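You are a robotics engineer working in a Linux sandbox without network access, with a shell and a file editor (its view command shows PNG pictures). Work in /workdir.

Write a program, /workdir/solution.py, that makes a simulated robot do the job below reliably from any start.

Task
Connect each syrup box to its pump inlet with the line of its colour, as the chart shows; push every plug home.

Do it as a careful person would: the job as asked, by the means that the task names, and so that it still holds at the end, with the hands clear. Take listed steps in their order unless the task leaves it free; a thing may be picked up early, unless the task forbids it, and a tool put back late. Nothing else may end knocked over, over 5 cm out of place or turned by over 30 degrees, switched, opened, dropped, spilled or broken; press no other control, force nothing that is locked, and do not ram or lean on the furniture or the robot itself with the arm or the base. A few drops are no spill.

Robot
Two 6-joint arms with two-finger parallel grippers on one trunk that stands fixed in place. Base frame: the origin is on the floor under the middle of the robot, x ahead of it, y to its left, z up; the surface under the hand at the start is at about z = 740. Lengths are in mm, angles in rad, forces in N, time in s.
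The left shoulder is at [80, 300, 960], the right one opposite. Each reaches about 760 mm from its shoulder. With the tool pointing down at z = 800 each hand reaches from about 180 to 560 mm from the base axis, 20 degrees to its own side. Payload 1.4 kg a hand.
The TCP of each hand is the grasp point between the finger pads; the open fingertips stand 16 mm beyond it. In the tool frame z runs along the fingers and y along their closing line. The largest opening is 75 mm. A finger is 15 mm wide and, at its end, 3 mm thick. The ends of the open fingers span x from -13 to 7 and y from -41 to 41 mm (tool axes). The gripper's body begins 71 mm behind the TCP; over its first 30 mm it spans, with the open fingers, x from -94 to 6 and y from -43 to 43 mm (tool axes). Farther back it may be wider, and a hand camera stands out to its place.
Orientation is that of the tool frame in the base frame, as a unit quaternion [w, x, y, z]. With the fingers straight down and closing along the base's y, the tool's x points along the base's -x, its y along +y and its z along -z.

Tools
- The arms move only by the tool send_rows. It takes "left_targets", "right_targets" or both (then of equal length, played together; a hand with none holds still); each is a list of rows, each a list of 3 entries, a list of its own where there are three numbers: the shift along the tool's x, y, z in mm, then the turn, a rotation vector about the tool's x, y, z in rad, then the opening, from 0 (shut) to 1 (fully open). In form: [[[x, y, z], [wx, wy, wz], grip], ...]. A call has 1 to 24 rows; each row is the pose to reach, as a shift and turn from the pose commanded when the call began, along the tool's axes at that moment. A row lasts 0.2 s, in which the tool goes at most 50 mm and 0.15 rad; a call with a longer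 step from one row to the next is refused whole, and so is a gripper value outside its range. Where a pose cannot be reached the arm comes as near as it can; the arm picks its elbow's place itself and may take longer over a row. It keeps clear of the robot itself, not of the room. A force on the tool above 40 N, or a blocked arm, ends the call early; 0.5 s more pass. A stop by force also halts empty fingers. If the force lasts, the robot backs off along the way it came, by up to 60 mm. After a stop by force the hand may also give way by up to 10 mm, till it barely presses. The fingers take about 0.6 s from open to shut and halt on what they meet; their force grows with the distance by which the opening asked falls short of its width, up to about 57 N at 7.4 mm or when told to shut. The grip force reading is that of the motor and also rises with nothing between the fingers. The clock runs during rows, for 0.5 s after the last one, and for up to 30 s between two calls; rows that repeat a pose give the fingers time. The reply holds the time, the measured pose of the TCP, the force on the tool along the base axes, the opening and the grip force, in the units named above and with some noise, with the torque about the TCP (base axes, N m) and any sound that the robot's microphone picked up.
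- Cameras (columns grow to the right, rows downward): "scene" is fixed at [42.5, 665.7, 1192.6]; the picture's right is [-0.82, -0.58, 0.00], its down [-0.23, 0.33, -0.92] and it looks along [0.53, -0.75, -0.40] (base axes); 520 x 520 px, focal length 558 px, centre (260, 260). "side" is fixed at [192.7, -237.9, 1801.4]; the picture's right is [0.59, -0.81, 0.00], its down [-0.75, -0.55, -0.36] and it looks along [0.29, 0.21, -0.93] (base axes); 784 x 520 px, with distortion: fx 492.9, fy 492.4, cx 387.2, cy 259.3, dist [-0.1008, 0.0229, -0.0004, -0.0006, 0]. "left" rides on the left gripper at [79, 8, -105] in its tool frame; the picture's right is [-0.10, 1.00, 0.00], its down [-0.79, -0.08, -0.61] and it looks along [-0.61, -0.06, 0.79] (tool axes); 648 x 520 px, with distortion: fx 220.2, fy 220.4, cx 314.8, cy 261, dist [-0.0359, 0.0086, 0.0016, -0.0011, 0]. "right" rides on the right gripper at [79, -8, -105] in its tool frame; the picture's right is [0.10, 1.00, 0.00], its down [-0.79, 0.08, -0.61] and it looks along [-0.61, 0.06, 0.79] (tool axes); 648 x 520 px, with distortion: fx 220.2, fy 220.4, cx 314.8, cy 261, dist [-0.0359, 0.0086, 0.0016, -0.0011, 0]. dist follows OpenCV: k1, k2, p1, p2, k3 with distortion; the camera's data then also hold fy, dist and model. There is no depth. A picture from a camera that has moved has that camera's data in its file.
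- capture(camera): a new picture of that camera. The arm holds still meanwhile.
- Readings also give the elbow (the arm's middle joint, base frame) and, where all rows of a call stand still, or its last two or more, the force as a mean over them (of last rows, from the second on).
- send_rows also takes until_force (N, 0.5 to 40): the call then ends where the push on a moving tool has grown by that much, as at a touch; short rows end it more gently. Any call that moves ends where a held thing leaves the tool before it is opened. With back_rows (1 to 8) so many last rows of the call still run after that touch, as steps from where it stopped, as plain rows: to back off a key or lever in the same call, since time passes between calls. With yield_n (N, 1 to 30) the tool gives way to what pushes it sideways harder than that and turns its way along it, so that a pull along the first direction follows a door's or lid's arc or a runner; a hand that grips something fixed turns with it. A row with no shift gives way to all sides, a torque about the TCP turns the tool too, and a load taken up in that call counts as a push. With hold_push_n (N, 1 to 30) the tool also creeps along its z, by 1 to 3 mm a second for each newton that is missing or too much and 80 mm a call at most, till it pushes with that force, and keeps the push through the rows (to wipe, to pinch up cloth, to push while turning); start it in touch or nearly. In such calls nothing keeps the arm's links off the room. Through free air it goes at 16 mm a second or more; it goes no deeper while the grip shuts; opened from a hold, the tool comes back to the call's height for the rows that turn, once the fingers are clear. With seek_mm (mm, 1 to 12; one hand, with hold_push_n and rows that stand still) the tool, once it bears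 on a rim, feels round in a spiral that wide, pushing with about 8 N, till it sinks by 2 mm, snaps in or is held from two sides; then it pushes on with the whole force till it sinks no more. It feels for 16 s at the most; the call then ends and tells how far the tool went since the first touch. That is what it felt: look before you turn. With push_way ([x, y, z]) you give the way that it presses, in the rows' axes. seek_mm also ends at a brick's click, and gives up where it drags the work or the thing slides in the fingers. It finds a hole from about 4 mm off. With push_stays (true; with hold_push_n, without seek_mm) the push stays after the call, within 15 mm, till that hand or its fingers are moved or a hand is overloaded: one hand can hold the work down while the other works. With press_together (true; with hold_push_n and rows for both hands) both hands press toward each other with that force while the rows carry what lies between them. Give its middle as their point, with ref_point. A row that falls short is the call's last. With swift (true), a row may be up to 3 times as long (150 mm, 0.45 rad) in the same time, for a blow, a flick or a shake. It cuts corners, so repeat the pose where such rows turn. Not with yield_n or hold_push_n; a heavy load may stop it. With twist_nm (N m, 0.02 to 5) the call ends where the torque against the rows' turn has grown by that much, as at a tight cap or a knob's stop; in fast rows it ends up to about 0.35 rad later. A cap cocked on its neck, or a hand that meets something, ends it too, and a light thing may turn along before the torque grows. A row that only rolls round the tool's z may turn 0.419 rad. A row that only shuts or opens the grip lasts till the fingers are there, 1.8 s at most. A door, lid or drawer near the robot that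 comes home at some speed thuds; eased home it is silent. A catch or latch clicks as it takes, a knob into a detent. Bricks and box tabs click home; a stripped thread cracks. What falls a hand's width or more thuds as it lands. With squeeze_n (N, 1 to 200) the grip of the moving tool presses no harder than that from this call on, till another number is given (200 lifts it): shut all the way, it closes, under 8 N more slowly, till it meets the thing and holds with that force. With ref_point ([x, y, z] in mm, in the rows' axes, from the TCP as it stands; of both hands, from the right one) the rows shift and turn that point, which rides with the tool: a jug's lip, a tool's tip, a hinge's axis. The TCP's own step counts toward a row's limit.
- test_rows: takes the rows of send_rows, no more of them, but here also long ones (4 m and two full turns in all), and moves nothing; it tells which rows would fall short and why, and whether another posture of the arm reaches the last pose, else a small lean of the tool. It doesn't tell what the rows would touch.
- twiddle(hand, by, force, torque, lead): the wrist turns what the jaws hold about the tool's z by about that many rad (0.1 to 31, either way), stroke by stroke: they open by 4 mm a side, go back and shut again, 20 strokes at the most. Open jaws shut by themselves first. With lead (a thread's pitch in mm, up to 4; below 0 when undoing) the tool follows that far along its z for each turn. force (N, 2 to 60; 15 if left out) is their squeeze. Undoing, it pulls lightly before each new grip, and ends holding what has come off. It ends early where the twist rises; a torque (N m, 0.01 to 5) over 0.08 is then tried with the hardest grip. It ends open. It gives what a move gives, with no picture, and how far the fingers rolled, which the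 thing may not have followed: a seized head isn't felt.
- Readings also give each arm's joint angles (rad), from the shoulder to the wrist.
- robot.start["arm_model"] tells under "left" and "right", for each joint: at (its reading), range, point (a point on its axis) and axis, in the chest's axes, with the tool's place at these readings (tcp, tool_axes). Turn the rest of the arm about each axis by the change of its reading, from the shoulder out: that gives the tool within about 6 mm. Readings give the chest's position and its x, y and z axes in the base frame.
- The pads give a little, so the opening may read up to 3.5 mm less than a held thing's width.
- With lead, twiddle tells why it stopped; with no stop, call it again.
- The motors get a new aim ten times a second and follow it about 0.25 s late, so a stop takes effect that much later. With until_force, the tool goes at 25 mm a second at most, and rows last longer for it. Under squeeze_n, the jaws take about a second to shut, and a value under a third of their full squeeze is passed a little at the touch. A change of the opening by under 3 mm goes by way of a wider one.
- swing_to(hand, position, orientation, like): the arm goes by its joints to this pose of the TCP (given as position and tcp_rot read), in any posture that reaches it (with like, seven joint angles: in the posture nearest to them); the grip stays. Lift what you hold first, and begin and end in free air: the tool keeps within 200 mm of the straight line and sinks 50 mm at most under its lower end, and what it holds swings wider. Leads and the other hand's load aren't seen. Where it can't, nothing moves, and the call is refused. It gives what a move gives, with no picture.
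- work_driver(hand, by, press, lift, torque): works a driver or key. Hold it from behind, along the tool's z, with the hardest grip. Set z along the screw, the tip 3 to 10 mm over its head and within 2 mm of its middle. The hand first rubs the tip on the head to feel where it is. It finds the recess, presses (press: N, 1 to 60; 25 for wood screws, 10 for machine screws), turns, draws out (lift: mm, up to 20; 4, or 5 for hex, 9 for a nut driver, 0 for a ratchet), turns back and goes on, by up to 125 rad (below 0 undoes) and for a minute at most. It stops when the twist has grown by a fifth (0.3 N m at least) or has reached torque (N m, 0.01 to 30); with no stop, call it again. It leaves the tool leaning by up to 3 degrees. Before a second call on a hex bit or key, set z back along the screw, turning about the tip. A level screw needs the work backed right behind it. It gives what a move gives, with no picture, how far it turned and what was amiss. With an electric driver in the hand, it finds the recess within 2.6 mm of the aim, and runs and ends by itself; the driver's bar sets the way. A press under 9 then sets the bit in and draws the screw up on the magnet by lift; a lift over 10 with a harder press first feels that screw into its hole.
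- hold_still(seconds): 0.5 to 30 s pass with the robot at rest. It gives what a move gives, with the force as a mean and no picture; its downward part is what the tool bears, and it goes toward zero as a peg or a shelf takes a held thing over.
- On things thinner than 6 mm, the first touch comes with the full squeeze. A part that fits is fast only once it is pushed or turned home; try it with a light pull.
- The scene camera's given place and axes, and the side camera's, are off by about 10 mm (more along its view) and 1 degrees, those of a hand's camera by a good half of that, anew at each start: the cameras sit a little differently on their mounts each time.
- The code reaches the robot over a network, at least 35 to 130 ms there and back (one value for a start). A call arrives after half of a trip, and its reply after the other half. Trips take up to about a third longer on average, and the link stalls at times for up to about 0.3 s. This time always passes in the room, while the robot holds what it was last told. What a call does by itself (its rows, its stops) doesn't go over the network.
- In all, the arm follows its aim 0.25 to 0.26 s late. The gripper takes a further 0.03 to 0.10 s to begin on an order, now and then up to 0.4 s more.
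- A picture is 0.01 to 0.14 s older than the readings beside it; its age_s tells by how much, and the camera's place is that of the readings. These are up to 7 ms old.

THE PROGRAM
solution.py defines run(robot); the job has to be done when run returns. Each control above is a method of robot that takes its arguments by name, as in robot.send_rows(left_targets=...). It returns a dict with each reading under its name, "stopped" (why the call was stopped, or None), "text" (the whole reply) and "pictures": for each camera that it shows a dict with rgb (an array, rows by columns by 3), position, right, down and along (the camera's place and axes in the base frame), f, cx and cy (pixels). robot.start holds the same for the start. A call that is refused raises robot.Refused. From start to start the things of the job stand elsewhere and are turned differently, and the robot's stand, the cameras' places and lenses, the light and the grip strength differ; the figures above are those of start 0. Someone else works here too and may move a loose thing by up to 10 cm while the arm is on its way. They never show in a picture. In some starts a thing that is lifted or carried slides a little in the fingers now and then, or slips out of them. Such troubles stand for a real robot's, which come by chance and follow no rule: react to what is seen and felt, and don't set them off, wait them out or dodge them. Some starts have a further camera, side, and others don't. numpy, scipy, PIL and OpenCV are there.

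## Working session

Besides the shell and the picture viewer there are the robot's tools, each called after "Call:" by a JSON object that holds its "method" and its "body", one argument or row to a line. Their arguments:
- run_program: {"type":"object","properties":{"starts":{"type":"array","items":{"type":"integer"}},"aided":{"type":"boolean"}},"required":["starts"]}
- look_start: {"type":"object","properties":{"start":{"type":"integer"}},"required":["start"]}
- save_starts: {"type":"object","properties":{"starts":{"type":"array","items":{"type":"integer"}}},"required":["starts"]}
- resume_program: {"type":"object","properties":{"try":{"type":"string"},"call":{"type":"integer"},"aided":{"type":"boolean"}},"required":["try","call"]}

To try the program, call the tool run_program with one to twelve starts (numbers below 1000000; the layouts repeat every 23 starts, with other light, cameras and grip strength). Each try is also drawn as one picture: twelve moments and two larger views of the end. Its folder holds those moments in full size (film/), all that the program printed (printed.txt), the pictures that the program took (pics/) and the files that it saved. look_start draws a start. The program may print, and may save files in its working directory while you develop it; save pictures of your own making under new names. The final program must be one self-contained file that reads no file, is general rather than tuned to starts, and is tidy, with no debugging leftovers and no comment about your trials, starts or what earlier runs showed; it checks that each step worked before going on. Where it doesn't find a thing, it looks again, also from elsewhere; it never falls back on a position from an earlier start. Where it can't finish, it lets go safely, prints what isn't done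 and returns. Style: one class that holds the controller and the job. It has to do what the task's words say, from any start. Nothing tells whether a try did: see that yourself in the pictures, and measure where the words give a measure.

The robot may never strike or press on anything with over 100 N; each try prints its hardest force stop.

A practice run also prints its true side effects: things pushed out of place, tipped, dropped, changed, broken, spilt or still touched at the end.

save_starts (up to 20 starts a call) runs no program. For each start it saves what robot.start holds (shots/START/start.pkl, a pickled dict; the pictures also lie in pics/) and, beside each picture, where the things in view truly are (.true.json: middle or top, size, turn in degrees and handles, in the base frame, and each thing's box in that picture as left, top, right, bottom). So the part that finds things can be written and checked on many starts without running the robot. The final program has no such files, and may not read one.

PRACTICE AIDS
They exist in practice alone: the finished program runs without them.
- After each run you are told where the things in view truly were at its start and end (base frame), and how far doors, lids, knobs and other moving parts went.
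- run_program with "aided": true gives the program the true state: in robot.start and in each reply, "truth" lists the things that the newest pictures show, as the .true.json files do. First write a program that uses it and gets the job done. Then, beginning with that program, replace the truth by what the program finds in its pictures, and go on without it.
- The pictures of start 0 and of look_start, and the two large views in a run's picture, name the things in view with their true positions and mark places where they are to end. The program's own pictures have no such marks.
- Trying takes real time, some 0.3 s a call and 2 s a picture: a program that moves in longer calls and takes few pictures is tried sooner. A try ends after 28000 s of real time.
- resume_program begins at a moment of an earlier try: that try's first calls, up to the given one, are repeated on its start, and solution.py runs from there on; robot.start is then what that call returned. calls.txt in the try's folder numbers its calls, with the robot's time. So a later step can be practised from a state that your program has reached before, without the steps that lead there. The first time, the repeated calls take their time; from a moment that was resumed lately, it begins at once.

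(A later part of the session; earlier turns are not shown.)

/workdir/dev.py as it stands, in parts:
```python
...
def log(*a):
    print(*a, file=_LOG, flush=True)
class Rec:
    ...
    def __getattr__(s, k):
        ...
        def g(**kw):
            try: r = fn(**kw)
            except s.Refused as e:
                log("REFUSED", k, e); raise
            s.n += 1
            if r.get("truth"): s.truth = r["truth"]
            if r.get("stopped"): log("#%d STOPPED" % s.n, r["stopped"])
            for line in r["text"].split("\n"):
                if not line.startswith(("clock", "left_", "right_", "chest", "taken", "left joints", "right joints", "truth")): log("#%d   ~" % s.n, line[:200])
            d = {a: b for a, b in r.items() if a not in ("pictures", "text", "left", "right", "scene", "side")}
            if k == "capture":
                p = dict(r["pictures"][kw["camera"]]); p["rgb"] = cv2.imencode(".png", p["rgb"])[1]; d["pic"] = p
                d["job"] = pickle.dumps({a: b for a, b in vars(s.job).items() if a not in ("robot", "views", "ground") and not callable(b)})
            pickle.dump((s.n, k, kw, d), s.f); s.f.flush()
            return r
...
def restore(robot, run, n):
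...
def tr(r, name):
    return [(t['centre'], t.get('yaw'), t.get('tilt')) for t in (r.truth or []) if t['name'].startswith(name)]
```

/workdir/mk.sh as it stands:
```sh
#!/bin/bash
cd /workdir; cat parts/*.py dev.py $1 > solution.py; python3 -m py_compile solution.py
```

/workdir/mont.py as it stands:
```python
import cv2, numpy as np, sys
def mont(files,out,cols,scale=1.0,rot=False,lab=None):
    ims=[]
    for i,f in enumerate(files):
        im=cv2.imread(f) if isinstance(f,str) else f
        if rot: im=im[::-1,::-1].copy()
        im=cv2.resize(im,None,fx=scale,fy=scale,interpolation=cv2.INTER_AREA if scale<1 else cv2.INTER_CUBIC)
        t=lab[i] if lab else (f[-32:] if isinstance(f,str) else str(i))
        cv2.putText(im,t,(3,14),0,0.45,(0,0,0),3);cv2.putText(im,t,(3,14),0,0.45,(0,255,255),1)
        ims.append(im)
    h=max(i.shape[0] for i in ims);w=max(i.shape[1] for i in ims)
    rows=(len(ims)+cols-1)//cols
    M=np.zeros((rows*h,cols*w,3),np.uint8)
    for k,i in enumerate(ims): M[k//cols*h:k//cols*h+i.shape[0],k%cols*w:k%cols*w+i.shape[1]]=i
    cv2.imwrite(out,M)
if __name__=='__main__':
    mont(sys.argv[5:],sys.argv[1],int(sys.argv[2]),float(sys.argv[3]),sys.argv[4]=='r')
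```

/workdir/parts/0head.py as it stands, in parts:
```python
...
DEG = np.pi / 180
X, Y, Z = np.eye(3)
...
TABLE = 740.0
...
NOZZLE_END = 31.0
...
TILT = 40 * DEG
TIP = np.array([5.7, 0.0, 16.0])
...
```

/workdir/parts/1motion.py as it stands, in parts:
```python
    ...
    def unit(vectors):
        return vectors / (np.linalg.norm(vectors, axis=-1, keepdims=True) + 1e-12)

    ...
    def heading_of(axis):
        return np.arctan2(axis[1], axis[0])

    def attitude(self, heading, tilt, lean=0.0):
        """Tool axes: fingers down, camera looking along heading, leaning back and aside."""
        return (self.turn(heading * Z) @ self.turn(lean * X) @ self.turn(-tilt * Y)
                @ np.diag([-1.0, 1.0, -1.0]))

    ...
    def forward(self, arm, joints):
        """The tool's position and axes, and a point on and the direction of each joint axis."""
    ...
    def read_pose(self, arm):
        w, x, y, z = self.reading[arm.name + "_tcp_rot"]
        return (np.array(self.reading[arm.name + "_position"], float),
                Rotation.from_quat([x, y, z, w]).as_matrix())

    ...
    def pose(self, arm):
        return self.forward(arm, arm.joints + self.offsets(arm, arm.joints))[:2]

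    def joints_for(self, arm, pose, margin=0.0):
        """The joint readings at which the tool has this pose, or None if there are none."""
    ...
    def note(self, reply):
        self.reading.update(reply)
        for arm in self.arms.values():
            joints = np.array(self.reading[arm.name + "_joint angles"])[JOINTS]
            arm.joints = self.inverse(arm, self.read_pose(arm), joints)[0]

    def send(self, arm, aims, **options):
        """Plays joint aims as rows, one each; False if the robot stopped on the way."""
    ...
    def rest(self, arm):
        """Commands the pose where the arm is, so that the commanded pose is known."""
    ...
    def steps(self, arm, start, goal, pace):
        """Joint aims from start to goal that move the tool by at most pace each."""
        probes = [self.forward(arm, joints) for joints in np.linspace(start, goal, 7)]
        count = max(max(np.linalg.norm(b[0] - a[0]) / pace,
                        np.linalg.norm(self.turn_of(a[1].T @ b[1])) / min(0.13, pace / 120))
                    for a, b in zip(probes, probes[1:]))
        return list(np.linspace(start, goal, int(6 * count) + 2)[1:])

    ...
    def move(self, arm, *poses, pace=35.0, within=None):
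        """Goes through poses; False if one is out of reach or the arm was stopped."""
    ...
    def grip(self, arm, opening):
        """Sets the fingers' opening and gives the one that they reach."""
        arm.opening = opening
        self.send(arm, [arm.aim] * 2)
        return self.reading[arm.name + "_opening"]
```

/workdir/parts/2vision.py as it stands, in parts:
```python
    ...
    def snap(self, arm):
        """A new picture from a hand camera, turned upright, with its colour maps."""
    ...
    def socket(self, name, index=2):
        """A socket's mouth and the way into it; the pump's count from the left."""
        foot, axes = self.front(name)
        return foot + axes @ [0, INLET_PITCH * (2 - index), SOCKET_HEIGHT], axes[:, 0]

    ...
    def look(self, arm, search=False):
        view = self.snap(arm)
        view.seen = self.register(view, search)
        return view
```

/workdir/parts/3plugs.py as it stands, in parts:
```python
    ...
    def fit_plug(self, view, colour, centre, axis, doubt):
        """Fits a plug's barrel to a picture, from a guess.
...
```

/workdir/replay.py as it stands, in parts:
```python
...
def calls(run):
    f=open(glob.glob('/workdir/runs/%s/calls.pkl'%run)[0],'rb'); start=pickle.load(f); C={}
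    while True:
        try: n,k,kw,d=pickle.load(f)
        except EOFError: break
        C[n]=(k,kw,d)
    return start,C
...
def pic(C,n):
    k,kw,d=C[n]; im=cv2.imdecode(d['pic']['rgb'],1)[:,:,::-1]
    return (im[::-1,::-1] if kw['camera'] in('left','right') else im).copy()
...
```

View /workdir/tmp/a.jpg

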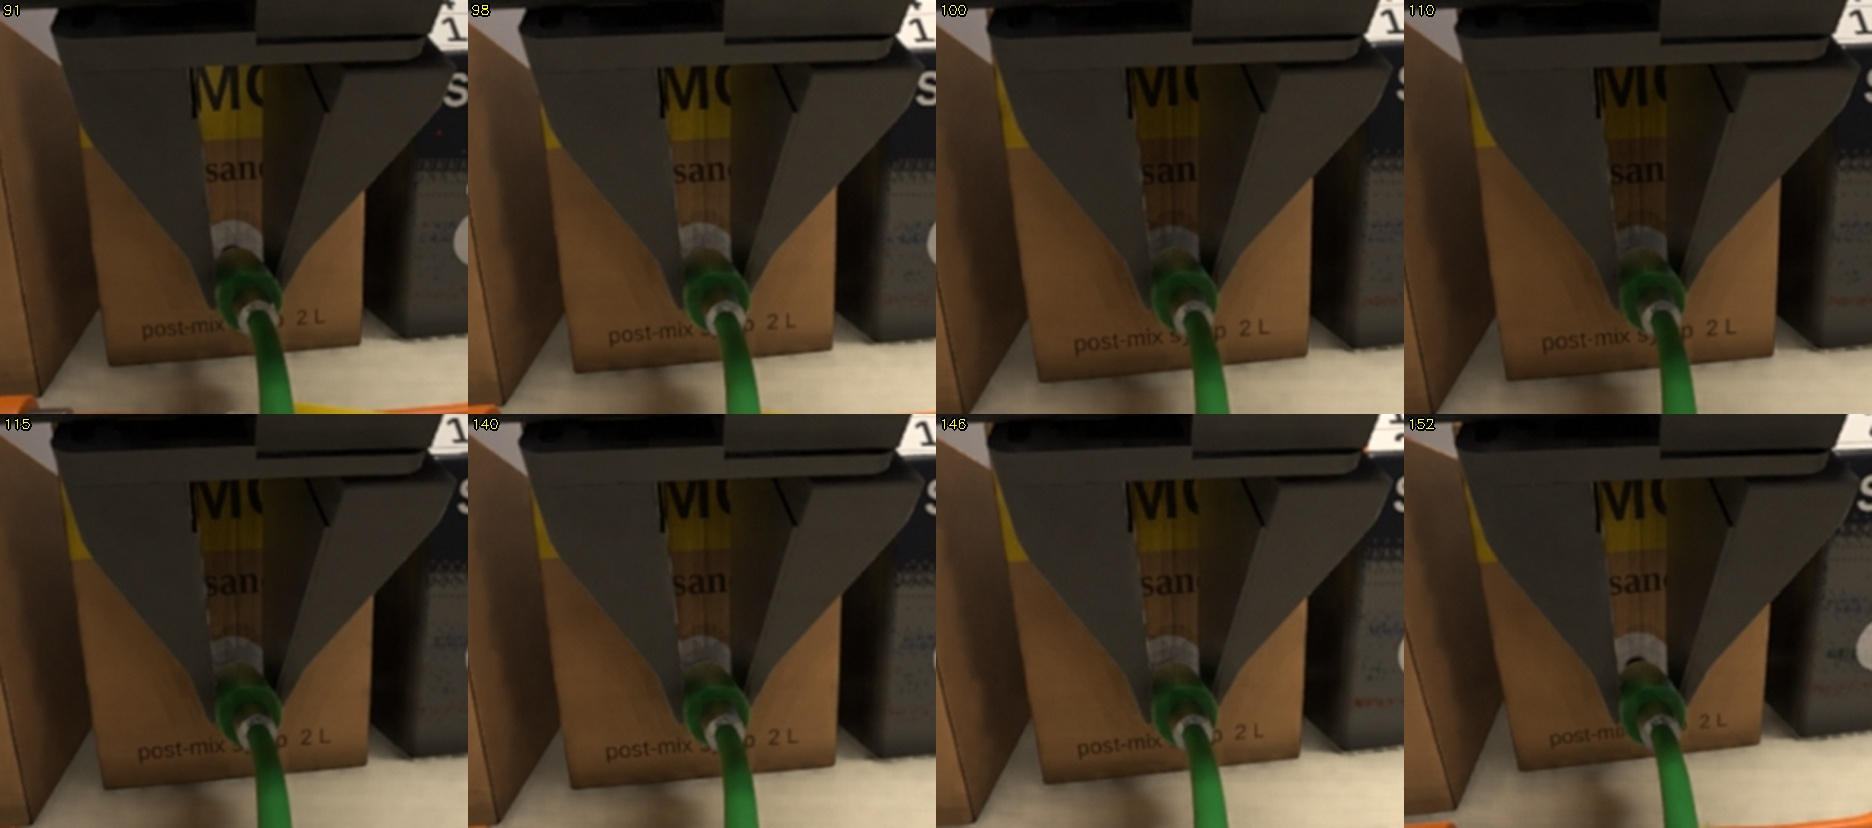

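View /workdir/runs/007_start0/film.png

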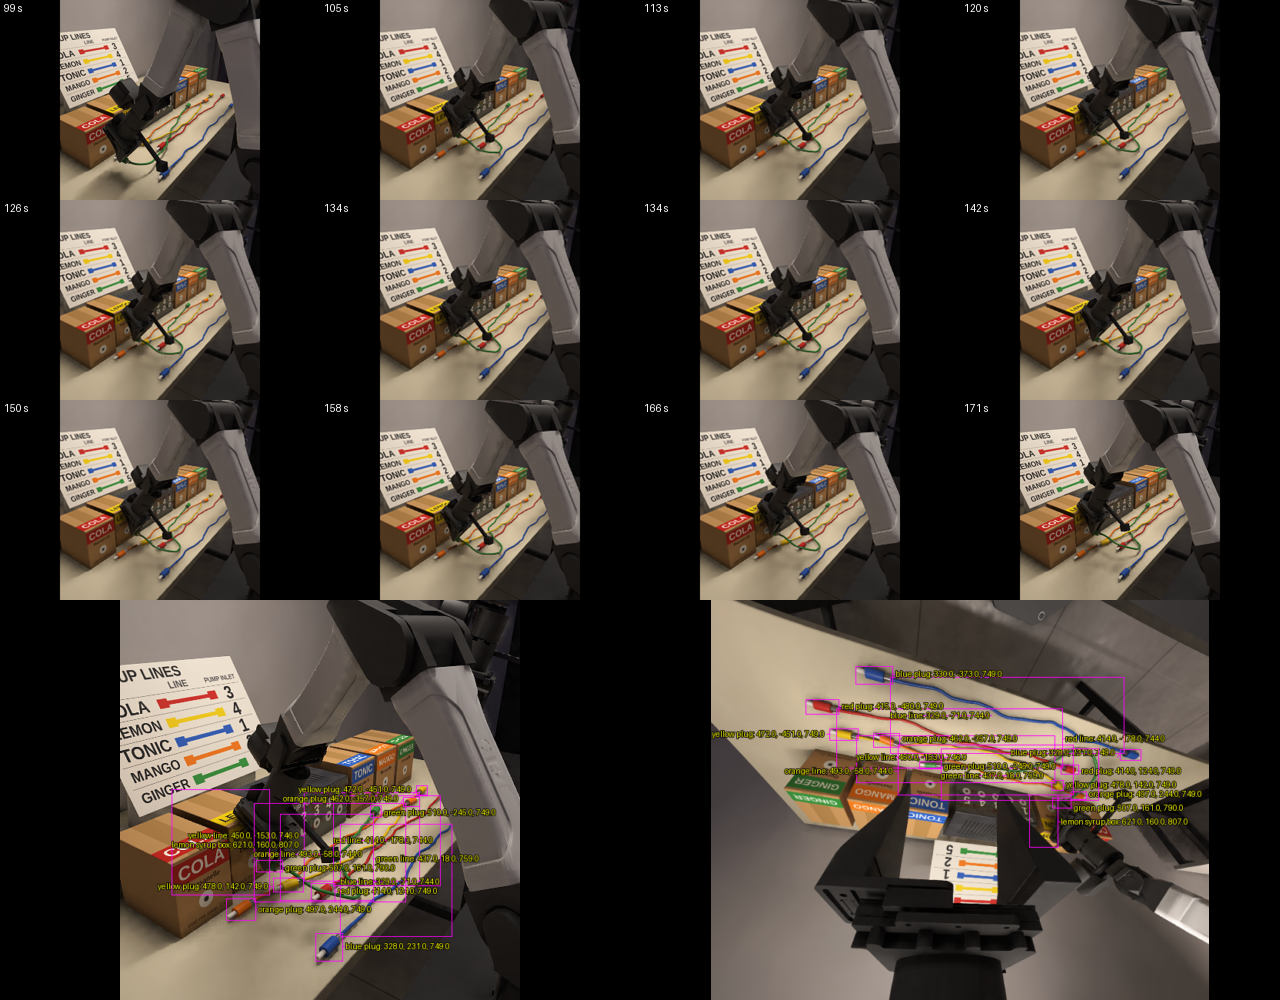

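```bash
cd /workdir && cat > e5.py <<'EOF'
BAND=np.array([7,22,14,13,14,13])*1e-3
KP=np.array([80,80,80,10,10,10])*1e3
def run(robot):
    r,j=restore(robot,'004*',62)
    arm=j.arms['left']
    v=j.look(arm); p=j.fit_plug(v,'green',np.array([443,275,749.]),Y,[8,8,.3,.2,.01]); c,a=p.centre,p.axis; log(vars(p))
    def gp(c,a,up):
        R=j.attitude(j.heading_of(a),TILT); return (np.r_[c[:2],TABLE+up]-11*a-R@TIP,R)
    j.move(arm,gp(c,a,15),within=2.5,pace=20)
    j.move(arm,gp(c,a,-2),pace=5); P,R=j.pose(arm); log(P+R@TIP,j.reading['left_force'])
    log(j.grip(arm,0)); v=j.look(arm)
    P,R=j.pose(arm); log(P+R@TIP,tr(r,'green plug')[0])
    hc=(np.r_[c[:2],(P+R@TIP)[2]+9]-P)@R; hc[1]=0; ha=j.unit(np.cross(Y,Z@R)); ht=hc+NOZZLE_END*ha; log(hc,ha)
    j.hc,j.ha=hc,ha
    T=np.arctan2(ha[2],-ha[0]); log(T/DEG)
    name='yellow'
    def goal(gap,dy=0,dz=0,yaw=0,pitch=0):
        m,a=j.socket(name); R=j.attitude(j.heading_of(a)+yaw,T+pitch)
        return (m-a*gap+[0,dy,dz]-R@ht,R)
    def state(tag,look=True):
        if look: v=j.look(arm)
        P,R=j.pose(arm); m,a=j.socket(name)
        log(r.n,tag,P+R@ht-m,(R@ha)[1:]*57.3,j.reading['left_force'],j.reading['left_wrist_torque'],((arm.aim-arm.joints)*1000).round(),*((v.seen,tr(r,'green plug')[0],tr(r,'lemon'),j.reading['left_opening']) if look else ()))
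        return P+R@ht-m
    j.move(arm,gp(c,a,50),goal(40),pace=20); state('40')
    lead=None
    def ff(q,F):
        P,R,pts,ax=j.forward(arm,q); return np.cross(ax,P+R@ht-pts)@(F*X)/KP
    def land(gap,dy,dz,n=4):
        nonlocal lead
        g=j.joints_for(arm,goal(gap,dy,dz)); w=j.joints_for(arm,goal(gap+9,dy,dz,*best))
        s=np.sign(g-w)
        if lead is None: lead=s*BAND; log((g-w)*1000)
        back=w+lead-2*s*BAND
        j.send(arm,[(arm.aim+back)/2,back,back]+list(np.linspace(w+lead,g+lead,n+1))+[g+lead])
        e=j.read_pose(arm)[0]-j.forward(arm,g)[0]
        log('   land',e,((arm.joints-g)*1000).round(1))
        if gap>1: lead=lead+(g-arm.joints)*(0.9 if gap>8 else .5)
        return e
    g=j.joints_for(arm,goal(0))
    best=max(itertools.product((-.03,0,.03),repeat=2),key=lambda o:np.abs(j.joints_for(arm,goal(9,0,0,*o))-g)[:5].min())
    land(10,0,0); state('10'); land(4,0,0); state('4')
    for dy,dz in [(1.5,0),(-1.5,0),(0,2),(0,-2),(2.5,0),(-2.5,0),(0,3),(0,-3),(0,0)]:
        log('---',dy,dz)
        land(-0.5,dy,dz); state('landed',False)
        a0=arm.aim.copy(); d=j.joints_for(arm,goal(-2.5,dy,dz))-j.joints_for(arm,goal(-.5,dy,dz))
        j.send(arm,[a0+d]+list(np.linspace(a0+d,a0+d+ff(g,4),4)[1:])); e=state('pushed',False)
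        if (dy,dz)==(0,0): break
        j.send(arm,[a0,a0-4*d-np.sign(d)*BAND*[0,2,2,2,0,0]])
    s=np.sign(d)*(np.abs(d)>0.001)
    for F in [2,2,2,3,4,6,8,10,13,16,20,10,0,-4,-8,0]:
        q=j.joints_for(arm,goal(-e[0]-(2 if F>0 else 0),e[1],e[2]))
        j.send(arm,j.steps(arm,arm.aim,q+s*BAND*np.sign(F)+ff(q,F),15)); e=state('F=%d'%F)
    j.grip(arm,28); state('open')
    P,R=j.pose(arm); j.move(arm,(P+[-5,0,25],R),pace=10); state('back')
    j.move(arm,(P+[-30,-40,40],j.attitude(50*DEG,30*DEG)),pace=15); state('back')
EOF
./mk.sh e5.py
```

```text
(no output)
```

Call:
{"method": "resume_program", "body": {
  "try": "004_start0",
  "call": 62,
  "aided": true
}}

```text
start 0: the program ran to its end; ended at 158 s after 76 calls; force stops 0; side effects: none; picture: runs/008_start0/film.png
truly, at the start (base frame, mm): red line middle [415.0, -178.0, 744.0]; red plug middle [417.0, 124.0, 749.0], turned 179.0 degrees; red plug middle [415.0, -480.0, 749.0], turned 0.0 degrees; yellow line middle [448.0, -157.0, 747.0]; yellow plug middle [480.0, 135.0, 749.0], turned -13.0 degrees; yellow plug middle [472.0, -451.0, 749.0], turned -180.0 degrees; blue line middle [329.0, -71.0, 744.0]; blue plug middle [328.0, 231.0, 749.0], turned 8.0 degrees; blue plug middle [330.0, -373.0, 749.0], turned 3.0 degrees; orange line middle [494.0, -58.0, 744.0]; orange plug middle [497.0, 243.0, 749.0], turned 2.0 degrees; orange plug middle [463.0, -357.0, 749.0], turned -26.0 degrees; green line middle [480.0, -22.0, 745.0]; green plug middle [445.0, 275.0, 749.0], turned -1.0 degrees; green plug middle [512.0, -319.0, 749.0], turned -174.0 degrees; cola syrup box middle [600.0, 290.0, 807.0], turned -90.0 degrees
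truly, at the end (base frame, mm): red line middle [413.0, -178.0, 744.0]; red plug middle [415.0, 124.0, 749.0], turned 176.0 degrees; red plug middle [415.0, -480.0, 749.0], turned 0.0 degrees; yellow line middle [442.0, -154.0, 747.0]; yellow plug middle [469.0, 136.0, 749.0], turned -30.0 degrees; yellow plug middle [472.0, -451.0, 749.0], turned -180.0 degrees; blue line middle [329.0, -71.0, 744.0]; blue plug middle [328.0, 231.0, 749.0], turned 8.0 degrees; blue plug middle [330.0, -373.0, 749.0], turned 3.0 degrees; orange line middle [488.0, -58.0, 744.0]; orange plug middle [496.0, 244.0, 749.0], turned 2.0 degrees; orange plug middle [461.0, -357.0, 749.0], turned 174.0 degrees; green line middle [455.0, -45.0, 747.0]; green plug middle [475.0, 176.0, 754.0], turned -42.0 degrees; green plug middle [514.0, -327.0, 749.0], turned 178.0 degrees; lemon syrup box middle [621.0, 160.0, 807.0], turned -90.0 degrees
```

```bash
cd /workdir; cat runs/008*/log.txt | cut -c1-260
```

```text
{'colour': 'green', 'centre': array([442.86, 272.74, 748.51]), 'axis': array([ 0.01,  1.  , -0.01]), 'fit': np.float64(0.6666666666666666)}
[444.32 261.58 740.1 ] [-0.2, -0.1, 2.2]
16.3
[443.87 262.15 740.62] ([447.0, 276.0, 749.0], -2.0, 90)
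[-8.19  0.   15.98] [-0.76  0.    0.65]
40.34914589232022
69 40 [-44.63   5.16  -6.79] [ 0.96 -1.32] [2.1, -0.4, -1.4] [0.02, 0.04, 0.06] [  4. -28.  12. -23. -18. -25.] {'yellow', 'red'} ([472.0, 165.0, 778.0], -96.0, 89) [([620.0, 160.0, 807.0], -90.0, 0)] 16.6
[-23.51  20.17 -62.14  60.47 -42.77 -35.49]
   land [-2.59  2.   -1.  ] [-1.3 -5.1 13.9 -7.2  1.7 -0.5]
71 10 [-11.88  -0.58   0.73] [-0.34  0.27] [-2.8, 1.5, 0.6] [-0.01, -0.07, 0.05] [ -6.  27. -28.  20. -16. -12.] {'red'} ([503.0, 159.0, 784.0], -91.0, 90) [([620.0, 160.0, 807.0], -90.0, 0)] 16.6
   land [ 0.18 -0.36  0.17] [-0.1  1.1 -5.7  8.7 -0.6  4.7]
73 4 [-4.04 -0.3  -0.2 ] [ 0.17 -0.24] [-1.8, 0.8, 0.8] [0.0, -0.07, 0.04] [ -6.  25. -21.  11. -15. -17.] {'red'} ([511.0, 159.0, 784.0], -93.0, 90) [([620.0, 160.0, 807.0], -90.0, 0)] 16.6
--- 1.5 0
   land [ 1.01 -0.52 -0.39] [ 0.6  3.   0.3 -8.3  0.7 -0.9]
74 landed [ 1.55  0.94 -0.2 ] [-0.05  0.28] [-3.6, 1.2, 2.0] [-0.01, -0.06, 0.08] [ -6.  23. -24.  23. -16. -14.]
75 pushed [6.14 1.65 2.06] [-0.05  0.18] [-6.5, 0.3, 0.2] [0.05, 0.04, 0.05] [ -9.  15. -28. -71.   6. -11.]
--- -1.5 0
   land [-0.28 -0.7  -0.69] [ 1.4  2.1 -0.9  0.5  0.2  3.1]
77 landed [ 0.21 -2.16 -0.77] [ 0.06 -0.09] [-2.5, 1.2, 1.1] [-0.05, -0.05, 0.04] [ -7.  24. -23.  15. -15. -18.]
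78 pushed [ 2.07 -1.2  -0.74] [-0.3  -0.34] [-7.7, 0.1, 1.2] [-0.02, -0.06, 0.06] [-12.  17. -38. -73.   5.  -8.]
--- 0 2
   land [-0.18 -1.32 -0.38] [ 4.3  2.8 -4.3  4.6  4.9  2.4]
80 landed [ 0.31 -1.25  1.54] [ 0.03 -0.09] [-3.2, 0.3, 0.8] [0.01, -0.03, 0.04] [-10.  23. -19.  11. -20. -17.]
81 pushed [5.34 1.33 2.36] [0.13 0.17] [-4.6, 0.7, -0.6] [0.01, 0.06, 0.04] [ -9.  13. -33. -66.   1. -12.]
--- 0 -2
   land [ 0.21 -0.31 -0.5 ] [-0.5  2.9 -5.1  5.8 -2.5  0.3]
83 landed [ 0.67 -0.35 -2.68] [-0.05 -0.23] [-2.9, -0.3, 1.0] [-0.02, -0.02, 0.04] [ -5.  23. -19.   9. -13. -15.]
84 pushed [ 1.95  0.31 -2.95] [-0.04 -0.34] [-8.1, 1.4, 0.8] [-0.04, -0.06, 0.02] [-14.  16. -37. -74.   1. -13.]
--- 2.5 0
   land [ 0.5  -1.03 -0.6 ] [ 1.2  4.  -4.6  1.6 -2.2 -2.8]
86 landed [ 0.99  1.26 -0.67] [-0.27 -0.08] [-3.2, 1.3, 0.2] [0.01, -0.04, 0.07] [ -7.  22. -19.  14. -13. -12.]
87 pushed [2.15 2.26 0.06] [-0.19 -0.34] [-7.3, 0.8, 2.6] [0.04, -0.04, 0.06] [-14.  18. -36. -77.   3. -12.]
--- -2.5 0
   land [-0.17 -1.1  -0.39] [ 1.3  1.5 -1.3  0.4 -3.  -0.3]
89 landed [ 0.32 -3.77 -0.46] [-0.2  -0.08] [-3.0, 1.0, 0.6] [-0.02, -0.04, 0.07] [ -7.  25. -22.  15. -12. -15.]
90 pushed [ 1.8  -3.12 -0.26] [-0.08 -0.23] [-7.8, 2.1, 1.3] [0.0, -0.07, 0.01] [-16.  18. -38. -73.   1. -15.]
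--- 0 3
   land [-0.08 -0.22 -1.08] [ 0.4  4.  -4.   4.3 -0.2  0.5]
92 landed [ 0.38 -0.21  1.73] [-0.01 -0.23] [-2.9, 0.4, 0.1] [0.0, -0.08, 0.05] [ -6.  22. -20.  11. -15. -15.]
93 pushed [3.3  1.23 2.66] [ 0.14 -0.08] [-4.4, 0.3, -0.8] [-0.01, 0.09, 0.04] [-11.  16. -38. -69.   2. -14.]
--- 0 -3
   land [ 0.11 -1.31 -1.8 ] [ 2.5  6.7 -3.1 -1.8  0.8  4. ]
95 landed [ 0.59 -1.26 -4.89] [ 0.06 -0.09] [-3.1, 0.5, 0.6] [0.01, -0.04, 0.04] [ -8.  19. -21.  17. -16. -19.]
96 pushed [ 1.85 -0.23 -4.36] [-0.08 -0.34] [-6.4, 1.5, 0.2] [-0.02, -0.06, 0.01] [-14.  15. -38. -72.   2. -14.]
--- 0 0
   land [ 0.42 -0.71 -1.69] [ 0.4  6.9 -5.2  1.3 -1.8  0.9]
98 landed [ 0.88 -0.75 -1.85] [-0.05 -0.19] [-3.0, 0.8, -0.6] [-0.04, 0.0, 0.07] [ -6.  19. -18.  14. -13. -16.]
99 pushed [ 2.16  0.36 -1.15] [-0.08 -0.34] [-6.8, 0.5, 0.9] [0.01, -0.06, 0.05] [-13.  15. -37. -73.   3. -13.]
101 F=2 [ 0.8  -0.86 -2.3 ] [-0.3  -0.73] [-5.5, 0.4, 1.2] [-0.03, -0.02, -0.01] [-12.  22. -24. -41.  -3. -14.] {'red'} ([516.0, 159.0, 782.0], -95.0, 89) [([620.0, 160.0, 807.0], -90.0, 0)] 16.6
103 F=2 [ 0.8  -0.83 -2.46] [-0.32 -0.74] [-5.9, 1.4, 1.3] [-0.02, -0.1, -0.01] [ -9.  22. -19. -46.   2. -11.] {'red'} ([516.0, 159.0, 782.0], -96.0, 89) [([620.0, 160.0, 807.0], -90.0, 0)] 16.6
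105 F=2 [ 0.83 -0.8  -2.52] [-0.32 -0.8 ] [-5.7, -0.7, 1.4] [-0.01, -0.09, 0.04] [ -9.  22. -17. -50.   4.  -8.] {'red'} ([516.0, 159.0, 782.0], -96.0, 89) [([620.0, 160.0, 807.0], -90.0, 0)] 16.6
107 F=3 [ 0.8  -0.78 -2.59] [-0.35 -0.76] [-6.4, 0.2, 2.0] [0.0, -0.04, 0.05] [-10.  20. -24. -67.   6. -12.] {'red'} ([516.0, 159.0, 782.0], -96.0, 89) [([620.0, 160.0, 807.0], -90.0, 0)] 16.6
109 F=4 [ 0.85 -0.75 -2.67] [-0.34 -0.79] [-7.1, 0.4, 1.8] [0.0, -0.05, 0.06] [-12.  18. -27. -89.  12.  -9.] {'red'} ([516.0, 159.0, 782.0], -96.0, 89) [([620.0, 160.0, 807.0], -90.0, 0)] 16.6
111 F=6 [ 1.05 -0.66 -2.74] [-0.32 -0.74] [-8.9, 0.7, 1.7] [0.03, -0.07, 0.05] [ -15.   13.  -36. -125.   20.   -9.] {'red'} ([516.0, 159.0, 782.0], -96.0, 89) [([620.0, 160.0, 807.0], -90.0, 0)] 16.6
113 F=8 [ 0.84 -0.7  -2.76] [-0.4  -0.75] [-12.1, 0.8, 1.9] [0.05, -0.01, 0.03] [ -18.   12.  -47. -166.   29.   -9.] {'red'} ([516.0, 159.0, 782.0], -96.0, 89) [([620.0, 160.0, 807.0], -90.0, 0)] 16.6
115 F=10 [ 1.01 -0.65 -2.82] [-0.34 -0.75] [-12.3, 0.8, 2.1] [0.0, 0.06, 0.06] [ -23.    6.  -55. -207.   35.  -10.] {'red'} ([516.0, 159.0, 782.0], -96.0, 89) [([620.0, 160.0, 807.0], -90.0, 0)] 16.6
117 F=13 [ 1.14 -0.59 -2.87] [-0.3  -0.75] [-16.2, 0.2, 1.9] [-0.03, 0.08, 0.05] [ -27.   -0.  -68. -266.   50.   -8.] {'red'} ([516.0, 159.0, 782.0], -96.0, 89) [([620.0, 160.0, 807.0], -90.0, 0)] 16.6
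119 F=16 [ 1.65 -0.54 -2.63] [-0.32 -0.61] [-18.1, 0.0, 0.7] [-0.03, 0.2, 0.02] [ -33.   -5.  -83. -323.   62.   -8.] {'red'} ([517.0, 159.0, 782.0], -95.0, 89) [([621.0, 160.0, 807.0], -90.0, 0)] 16.6
#120 STOPPED stopped in row 3 (left hand): the arm was blocked; the commanded pose is now the measured one
#120   ~ stops so far: 1
#120   ~ stopped in row 3 (left hand): the arm was blocked; the commanded pose is now the measured one
#121   ~ stops so far: 1
122 F=20 [ 1.82 -0.45 -2.76] [-0.32 -0.75] [0.2, 0.7, 0.4] [0.0, -0.01, 0.02] [-1. -0. -1. -0. -0. -2.] {'red'} ([517.0, 159.0, 782.0], -96.0, 89) [([621.0, 160.0, 807.0], -90.0, 0)] 16.6
#123   ~ stops so far: 1
124 F=10 [ 2.19 -0.31 -2.67] [-0.24 -0.67] [-12.1, 0.8, 1.4] [0.02, 0.1, 0.05] [ -20.    6.  -53. -203.   34.   -9.] {'red'} ([517.0, 159.0, 782.0], -95.0, 89) [([621.0, 160.0, 807.0], -90.0, 0)] 16.6
#125   ~ stops so far: 1
126 F=0 [ 1.91 -0.41 -3.04] [-0.28 -0.76] [0.6, -0.3, 0.9] [0.02, 0.04, -0.02] [ -1.  -2.  10. -26.  13.   0.] {'red'} ([517.0, 159.0, 781.0], -95.0, 89) [([621.0, 160.0, 807.0], -90.0, 0)] 16.6
#127   ~ stops so far: 1
128 F=-4 [-15.53   3.84 -16.65] [-0.52 -3.7 ] [2.0, -0.3, -1.3] [-0.02, -0.02, -0.01] [  9. -14.  15.  20.   4.  13.] {'yellow', 'red'} ([500.0, 164.0, 769.0], -114.0, 86) [([621.0, 160.0, 807.0], -90.0, 0)] 16.6
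#129   ~ stops so far: 1
130 F=-8 [-41.51  10.44 -32.9 ] [-0.46 -5.14] [3.2, -0.6, 2.7] [-0.01, -0.11, -0.03] [ 13.   1.  26.  67. -18.  17.] {'yellow', 'red'} ([475.0, 171.0, 754.0], -123.0, 85) [([621.0, 160.0, 807.0], -90.0, 0)] 16.6
#131   ~ stops so far: 1
132 F=0 [-40.51  10.97 -33.  ] [-0.3  -0.52] [-0.3, -0.7, 2.3] [-0.02, -0.04, 0.01] [  2.  -2.  16. -21.  -7.   9.] {'yellow', 'red'} ([477.0, 171.0, 752.0], -92.0, 90) [([621.0, 160.0, 807.0], -90.0, 0)] 16.6
#133   ~ stops so far: 1
134 open [-40.59  10.91 -32.87] [-0.24 -0.21] [0.8, -0.2, -0.3] [0.06, 0.01, 0.02] [  2.  -2.  10. -10.  -7.   9.] {'yellow', 'red'} ([475.0, 176.0, 754.0], -41.0, 97) [([621.0, 160.0, 807.0], -90.0, 0)] 28.1
#135   ~ stops so far: 1
136 back [-44.65  11.8   -8.76] [-0.13  0.02] [2.1, 0.4, -2.4] [-0.03, -0.05, -0.06] [  5. -26.  11.  16.  15.  11.] {'yellow', 'red'} ([475.0, 176.0, 754.0], -42.0, 97) [([621.0, 160.0, 807.0], -90.0, 0)] 28.1
#137   ~ stops so far: 1
138 back [-87.98   5.4   -0.01] [42.67 -9.99] [-2.9, 2.9, 0.3] [-0.03, -0.02, -0.02] [  5.  25. -24.  24.  21.  28.] {'yellow', 'red'} ([475.0, 176.0, 754.0], -42.0, 97) [([621.0, 160.0, 807.0], -90.0, 0)] 28.1
```

```bash
cd /workdir && sed -i 's/"right joints", "truth"))/"right joints", "truth", "stops so far", "stopped in"))/' dev.py && cat > e6.py <<'EOF'
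BAND=np.array([7,22,14,13,14,13])*1e-3
KP=np.array([80,80,80,10,10,10])*1e3
def run(robot):
    r,j=restore(robot,'008*',73)
    arm=j.arms['left']; j.note(robot.start); r.n=75; j.rest(arm)
    hc,ha=j.hc,j.ha; ht=hc+NOZZLE_END*ha
    T=np.arctan2(ha[2],-ha[0])
    name='yellow'
    def goal(gap,dy=0,dz=0,yaw=0,pitch=0):
        m,a=j.socket(name); R=j.attitude(j.heading_of(a)+yaw,T+pitch)
        return (m-a*gap+[0,dy,dz]-R@ht,R)
    def state(tag,look=True):
        if look: v=j.snap(arm)
        P,R=j.pose(arm); m,a=j.socket(name)
        log(r.n,tag,P+R@ht-m,(R@ha)[1:]*57.3,j.reading['left_force'],j.reading['left_wrist_torque'],((arm.aim-arm.joints)*1000).round(),*((tr(r,'green plug')[0],tr(r,'lemon'),j.reading['left_opening']) if look else ()))
        return P+R@ht-m
    def ff(q,F):
        P,R,pts,ax=j.forward(arm,q); return np.cross(ax,P+R@ht-pts)@(F*X)/KP
    d=j.joints_for(arm,goal(-2.5))-j.joints_for(arm,goal(-.5))
    s=np.sign(d)*(np.abs(d)>0.001)
    e=state('in')
    for F in [1,1,2,2,2,3,3,4,6,8,10,13,16,0,-2,-4,0]:
        q=j.joints_for(arm,goal(-e[0]-(2 if F>0 else 0),1,1))
        j.send(arm,j.steps(arm,arm.aim,q+s*BAND*np.sign(F)+ff(q,F),25)); e=state('F=%d'%F)
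    j.grip(arm,28); state('open')
    P,R=j.pose(arm); j.move(arm,(P+[-5,0,25],R),pace=10); state('back')
    j.move(arm,(P+[-30,-40,40],j.attitude(50*DEG,30*DEG)),pace=15); state('back')
EOF
./mk.sh e6.py
```

```text
(no output)
```

Call:
{"method": "resume_program", "body": {
  "try": "008_start0",
  "call": 75,
  "aided": true
}}

```text
start 0: the program ran to its end; ended at 117 s after 42 calls; force stops 0; side effects: none; picture: runs/009_start0/film.png
truly, at the start (base frame, mm): red line middle [415.0, -178.0, 744.0]; red plug middle [417.0, 124.0, 749.0], turned 179.0 degrees; red plug middle [415.0, -480.0, 749.0], turned 0.0 degrees; yellow line middle [448.0, -157.0, 747.0]; yellow plug middle [480.0, 135.0, 749.0], turned -13.0 degrees; yellow plug middle [472.0, -451.0, 749.0], turned -180.0 degrees; blue line middle [329.0, -71.0, 744.0]; blue plug middle [328.0, 231.0, 749.0], turned 8.0 degrees; blue plug middle [330.0, -373.0, 749.0], turned 3.0 degrees; orange line middle [494.0, -58.0, 744.0]; orange plug middle [497.0, 243.0, 749.0], turned 2.0 degrees; orange plug middle [463.0, -357.0, 749.0], turned -26.0 degrees; green line middle [480.0, -22.0, 745.0]; green plug middle [445.0, 275.0, 749.0], turned -1.0 degrees; green plug middle [512.0, -319.0, 749.0], turned -174.0 degrees; cola syrup box middle [600.0, 290.0, 807.0], turned -90.0 degrees
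truly, at the end (base frame, mm): red line middle [414.0, -178.0, 744.0]; red plug middle [414.0, 124.0, 749.0], turned -1.0 degrees; red plug middle [415.0, -480.0, 749.0], turned 0.0 degrees; yellow line middle [446.0, -156.0, 747.0]; yellow plug middle [480.0, 137.0, 749.0], turned -19.0 degrees; yellow plug middle [472.0, -451.0, 749.0], turned -180.0 degrees; blue line middle [329.0, -71.0, 744.0]; blue plug middle [328.0, 231.0, 749.0], turned 8.0 degrees; blue plug middle [330.0, -373.0, 749.0], turned 3.0 degrees; orange line middle [494.0, -58.0, 744.0]; orange plug middle [498.0, 243.0, 749.0], turned 177.0 degrees; orange plug middle [463.0, -357.0, 749.0], turned -25.0 degrees; green line middle [483.0, -42.0, 752.0]; green plug middle [532.0, 160.0, 785.0], turned -88.0 degrees; green plug middle [510.0, -327.0, 749.0], turned -178.0 degrees; lemon syrup box middle [620.0, 160.0, 807.0], turned -90.0 degrees
```

```bash
cd /workdir; cat runs/009*/log.txt | cut -c1-260
```

```text
77 in [5.49 0.61 2.13] [-0.05  0.04] [-0.9, -1.0, 0.7] [0.0, -0.04, -0.02] [-2.  1.  2. -5. -1. -2.] ([520.0, 160.0, 785.0], -92.0, 90) [([620.0, 160.0, 807.0], -90.0, 0)] 16.4
79 F=1 [5.54 1.06 1.65] [-0.01 -0.22] [-5.1, 1.0, 2.5] [-0.02, -0.08, 0.11] [ -9.  27. -23. -13.  -8. -14.] ([520.0, 160.0, 785.0], -93.0, 90) [([620.0, 160.0, 807.0], -90.0, 0)] 16.4
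81 F=1 [5.63 0.97 1.57] [-0.12 -0.32] [-4.5, 0.8, 2.8] [-0.01, -0.1, 0.06] [ -9.  26. -21. -16.  -6. -13.] ([520.0, 160.0, 785.0], -93.0, 89) [([620.0, 160.0, 807.0], -90.0, 0)] 16.4
83 F=2 [6.04 1.17 1.65] [-0.12 -0.22] [-4.9, 1.0, 2.6] [0.0, 0.0, 0.03] [-10.  24. -27. -33.  -2. -12.] ([520.0, 160.0, 785.0], -94.0, 89) [([620.0, 160.0, 807.0], -90.0, 0)] 16.4
85 F=2 [6.14 1.17 1.65] [-0.12 -0.22] [-6.4, 2.0, 1.4] [0.01, -0.04, 0.04] [-10.  25. -28. -32.  -2. -12.] ([521.0, 160.0, 785.0], -93.0, 89) [([620.0, 160.0, 807.0], -90.0, 0)] 16.4
87 F=2 [6.25 1.17 1.65] [-0.12 -0.22] [-5.4, 0.0, 2.1] [0.0, -0.03, 0.04] [-10.  25. -28. -32.  -2. -12.] ([521.0, 160.0, 785.0], -93.0, 89) [([620.0, 160.0, 807.0], -90.0, 0)] 16.4
89 F=3 [6.55 1.29 1.75] [-0.23 -0.22] [-5.9, 0.9, 2.5] [0.0, 0.0, 0.02] [-11.  23. -32. -53.   3.  -9.] ([521.0, 160.0, 785.0], -93.0, 89) [([620.0, 160.0, 807.0], -90.0, 0)] 16.4
91 F=3 [6.55 1.39 1.85] [-0.23 -0.21] [-6.5, 0.8, 2.3] [0.02, 0.0, 0.05] [-12.  24. -34. -52.   3.  -9.] ([521.0, 160.0, 785.0], -93.0, 89) [([620.0, 160.0, 807.0], -90.0, 0)] 16.4
93 F=4 [7.35 1.57 1.99] [-0.12 -0.17] [-7.7, 0.7, 2.3] [0.0, -0.03, 0.04] [-13.  20. -35. -73.   7. -11.] ([522.0, 160.0, 785.0], -93.0, 89) [([620.0, 160.0, 807.0], -90.0, 0)] 16.4
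95 F=6 [9.29 2.11 2.66] [0.02 0.04] [-7.5, 1.0, 0.0] [0.0, 0.11, 0.02] [ -16.   16.  -43. -111.   13.  -11.] ([524.0, 160.0, 785.0], -93.0, 90) [([620.0, 160.0, 807.0], -90.0, 0)] 16.4
97 F=8 [12.95  2.35  3.07] [0.2  0.45] [-9.0, 1.2, -0.5] [0.0, 0.08, 0.05] [ -18.   10.  -53. -142.   21.  -12.] ([526.0, 160.0, 785.0], -91.0, 90) [([620.0, 160.0, 807.0], -90.0, 0)] 16.4
99 F=10 [14.44  2.8   3.55] [0.24 0.41] [-13.2, 1.2, 1.0] [-0.02, 0.03, 0.06] [ -23.   13.  -71. -182.   26.  -13.] ([527.0, 160.0, 785.0], -92.0, 90) [([620.0, 160.0, 807.0], -90.0, 0)] 16.4
101 F=13 [16.27  2.92  3.87] [0.13 0.56] [-17.3, 1.0, 1.4] [-0.01, -0.02, 0.05] [ -28.    7.  -86. -239.   39.  -10.] ([528.0, 160.0, 785.0], -92.0, 90) [([620.0, 160.0, 807.0], -90.0, 0)] 16.4
#102   ~ heard: snap
103 F=16 [21.24  3.52  4.85] [0.35 1.03] [-18.3, 0.8, -0.2] [0.01, 0.09, 0.09] [ -31.   -3.  -94. -293.   50.  -10.] ([532.0, 160.0, 785.0], -91.0, 90) [([620.0, 160.0, 807.0], -90.0, 0)] 16.4
105 F=0 [17.72  1.21  1.81] [-0.01  0.2 ] [-4.3, 0.4, 5.6] [-0.02, -0.21, 0.05] [ -2.  13. -21.  12.  -1.  -1.] ([532.0, 160.0, 785.0], -91.0, 90) [([620.0, 160.0, 807.0], -90.0, 0)] 16.4
107 F=-2 [16.31 -1.66  2.  ] [-0.12  0.05] [1.4, -1.4, 1.4] [-0.01, -0.12, 0.01] [  4. -14.  20.  26.   3.  10.] ([532.0, 160.0, 785.0], -91.0, 90) [([620.0, 160.0, 807.0], -90.0, 0)] 16.4
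109 F=-4 [15.6  -2.16  1.87] [-0.2   0.56] [5.2, -0.9, -0.7] [0.04, -0.02, -0.04] [  7. -10.  21.  85.  -5.  10.] ([532.0, 160.0, 785.0], -88.0, 90) [([620.0, 160.0, 807.0], -90.0, 0)] 16.4
111 F=0 [16.9   0.5   1.95] [0.02 0.67] [0.9, 0.4, -1.6] [-0.02, 0.03, 0.02] [ 0.  1. -8. 19.  1. -0.] ([532.0, 160.0, 785.0], -87.0, 91) [([620.0, 160.0, 807.0], -90.0, 0)] 16.4
113 open [17.    0.64  1.95] [0.16 0.67] [-0.4, 0.4, -0.6] [-0.01, -0.02, 0.0] [-0.  1. -6. 18. -2. -2.] ([532.0, 160.0, 785.0], -88.0, 91) [([620.0, 160.0, 807.0], -90.0, 0)] 28.1
115 back [13.57  1.05 25.59] [0.2  1.02] [3.1, -1.3, -1.2] [-0.01, -0.01, -0.05] [  4. -29.  11.  20.  17.  11.] ([532.0, 160.0, 785.0], -88.0, 91) [([620.0, 160.0, 807.0], -90.0, 0)] 28.1
117 back [-30.02  -6.2   33.85] [ 42.73 -10.37] [-3.2, 3.0, -0.1] [-0.05, 0.02, -0.01] [  3.  22. -15.  16.  24.  21.] ([532.0, 160.0, 785.0], -88.0, 91) [([620.0, 160.0, 807.0], -90.0, 0)] 28.1
```

```bash
cd /workdir && python3 - <<'EOF'
from replay import *
start,C=calls('009*')
print({k:v for k,v in C[102][2].items() if k!='truth'})
print([k for k in C[100][2]])
cs=[77,103,113,115]
mont([pic(C,n)[140:370,210:470].copy() for n in cs]+[pic(C,117)[170:400,330:590].copy()],'tmp/a.jpg',5,1.4,lab=[str(n) for n in cs+[117]])
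s=open('e6.py').read()
a=s.index("    for F in [1,1")
open('e7.py','w').write(s[:a]+'''    for F in (22,22,28):
        j.note(r.send_rows(left_targets=[[[0,0,0],[0,0,0],0]]*12,hold_push_n=F,push_way=list(map(float,X@j.pose(arm)[1])))); state('hp'); log(j.reading.get('left_mean force'))
''')
EOF
./mk.sh e7.py
```

```text
{'stopped': None, 'clock': 107.0, 'left_position': [518.4, 160.2, 798.9], 'left_tcp_rot': [0.363, -0.011, 0.932, -0.001], 'left_force': [-18.3, 0.8, -0.2], 'left_wrist_torque': [0.01, 0.09, 0.09], 'left_opening': 16.4, 'left_grip_force': 56.6, 'left_joint angles': [0.354, 0.6, 0.0, 1.951, -0.119, 1.815, 0.288], 'left_elbow': [219.9, 240.9, 1178.2], 'right_position': [297.5, -228.7, 1017.3], 'right_tcp_rot': [0.135, -0.108, 0.985, 0.026], 'right_force': [-0.6, 0.5, -0.4], 'right_wrist_torque': [0.02, -0.01, -0.04], 'right_opening': 75.1, 'right_grip_force': 0.1, 'right_joint angles': [0.276, -0.169, 0.0, 1.819, 1.215, 1.564, 0.058], 'right_elbow': [37.2, -306.5, 1220.3], "left joints allow a turn about the tool's z of": [2.269, -1.745], 'chest position': [-0.3, -0.0, 959.9], 'chest axes': [[1.0, 0.0, 0.0003], [0.0, 1.0, 0.0], [-0.0003, 0.0, 1.0]], 'heard': 'snap'}
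['stopped', 'clock', 'left_position', 'left_tcp_rot', 'left_force', 'left_wrist_torque', 'left_opening', 'left_grip_force', 'left_joint angles', 'left_elbow', 'right_position', 'right_tcp_rot', 'right_force', 'right_wrist_torque', 'right_opening', 'right_grip_force', 'right_joint angles', 'right_elbow', "left joints allow a turn about the tool's z of", 'chest position', 'chest axes', 'truth']
```

Call:
{"method": "resume_program", "body": {
  "try": "008_start0",
  "call": 75,
  "aided": true
}}

```text
start 0: the program ran to its end; ended at 104 s after 8 calls; force stops 0; side effects: syrup line green a is still touched; syrup lemon is still touched; picture: runs/010_start0/film.png
truly, at the start (base frame, mm): red line middle [415.0, -178.0, 744.0]; red plug middle [417.0, 124.0, 749.0], turned 179.0 degrees; red plug middle [415.0, -480.0, 749.0], turned 0.0 degrees; yellow line middle [448.0, -157.0, 747.0]; yellow plug middle [480.0, 135.0, 749.0], turned -13.0 degrees; yellow plug middle [472.0, -451.0, 749.0], turned -180.0 degrees; blue line middle [329.0, -71.0, 744.0]; blue plug middle [328.0, 231.0, 749.0], turned 8.0 degrees; blue plug middle [330.0, -373.0, 749.0], turned 3.0 degrees; orange line middle [494.0, -58.0, 744.0]; orange plug middle [497.0, 243.0, 749.0], turned 2.0 degrees; orange plug middle [463.0, -357.0, 749.0], turned -26.0 degrees; green line middle [480.0, -22.0, 745.0]; green plug middle [445.0, 275.0, 749.0], turned -1.0 degrees; green plug middle [512.0, -319.0, 749.0], turned -174.0 degrees; cola syrup box middle [600.0, 290.0, 807.0], turned -90.0 degrees
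truly, at the end (base frame, mm): red line middle [414.0, -178.0, 744.0]; red plug middle [414.0, 124.0, 749.0], turned -1.0 degrees; red plug middle [415.0, -480.0, 749.0], turned 0.0 degrees; yellow line middle [447.0, -156.0, 747.0]; yellow plug middle [480.0, 137.0, 749.0], turned -18.0 degrees; yellow plug middle [472.0, -451.0, 749.0], turned -180.0 degrees; blue line middle [329.0, -71.0, 744.0]; blue plug middle [328.0, 231.0, 749.0], turned 8.0 degrees; blue plug middle [330.0, -373.0, 749.0], turned 3.0 degrees; orange line middle [494.0, -58.0, 744.0]; orange plug middle [498.0, 243.0, 749.0], turned 177.0 degrees; orange plug middle [463.0, -357.0, 749.0], turned -25.0 degrees; green line middle [481.0, -42.0, 755.0]; green plug middle [521.0, 161.0, 789.0], turned -136.0 degrees; green plug middle [509.0, -327.0, 749.0], turned -178.0 degrees; lemon syrup box middle [621.0, 160.0, 807.0], turned -90.0 degrees
```

```bash
cd /workdir; cat runs/010*/log.txt | cut -c1-260
```

```text
77 in [5.49 0.71 2.13] [-0.05  0.04] [-0.8, -1.4, 0.6] [0.02, -0.03, -0.03] [-2.  1.  2. -5. -1. -2.] ([520.0, 160.0, 785.0], -92.0, 90) [([620.0, 160.0, 807.0], -90.0, 0)] 16.4
79 hp [13.08  2.4  -2.02] [-0.65 -7.2 ] [-31.5, 6.1, 15.0] [-0.98, -3.46, -0.18] [  15.  -68.  202. -265.   23.   18.] ([526.0, 160.0, 787.0], -120.0, 85) [([621.0, 160.0, 808.0], -90.0, 0)] 16.4
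[-16.48, 2.85, 7.95]
81 hp [12.62  2.4  -1.8 ] [-0.64 -7.45] [-27.1, 4.1, 14.8] [-0.66, -2.91, -0.18] [  15.  -68.  205. -273.   24.   18.] ([526.0, 160.0, 787.0], -121.0, 85) [([621.0, 160.0, 807.0], -90.0, 0)] 16.4
[-28.37, 4.67, 13.93]
83 hp [ 8.23  3.49 -2.53] [ -0.69 -10.85] [-33.6, 6.1, 16.3] [-0.97, -3.19, 0.02] [  21.  -83.  266. -377.   42.   16.] ([521.0, 161.0, 789.0], -136.0, 82) [([621.0, 160.0, 807.0], -90.0, 0)] 16.4
[-32.45, 5.91, 15.78]
```

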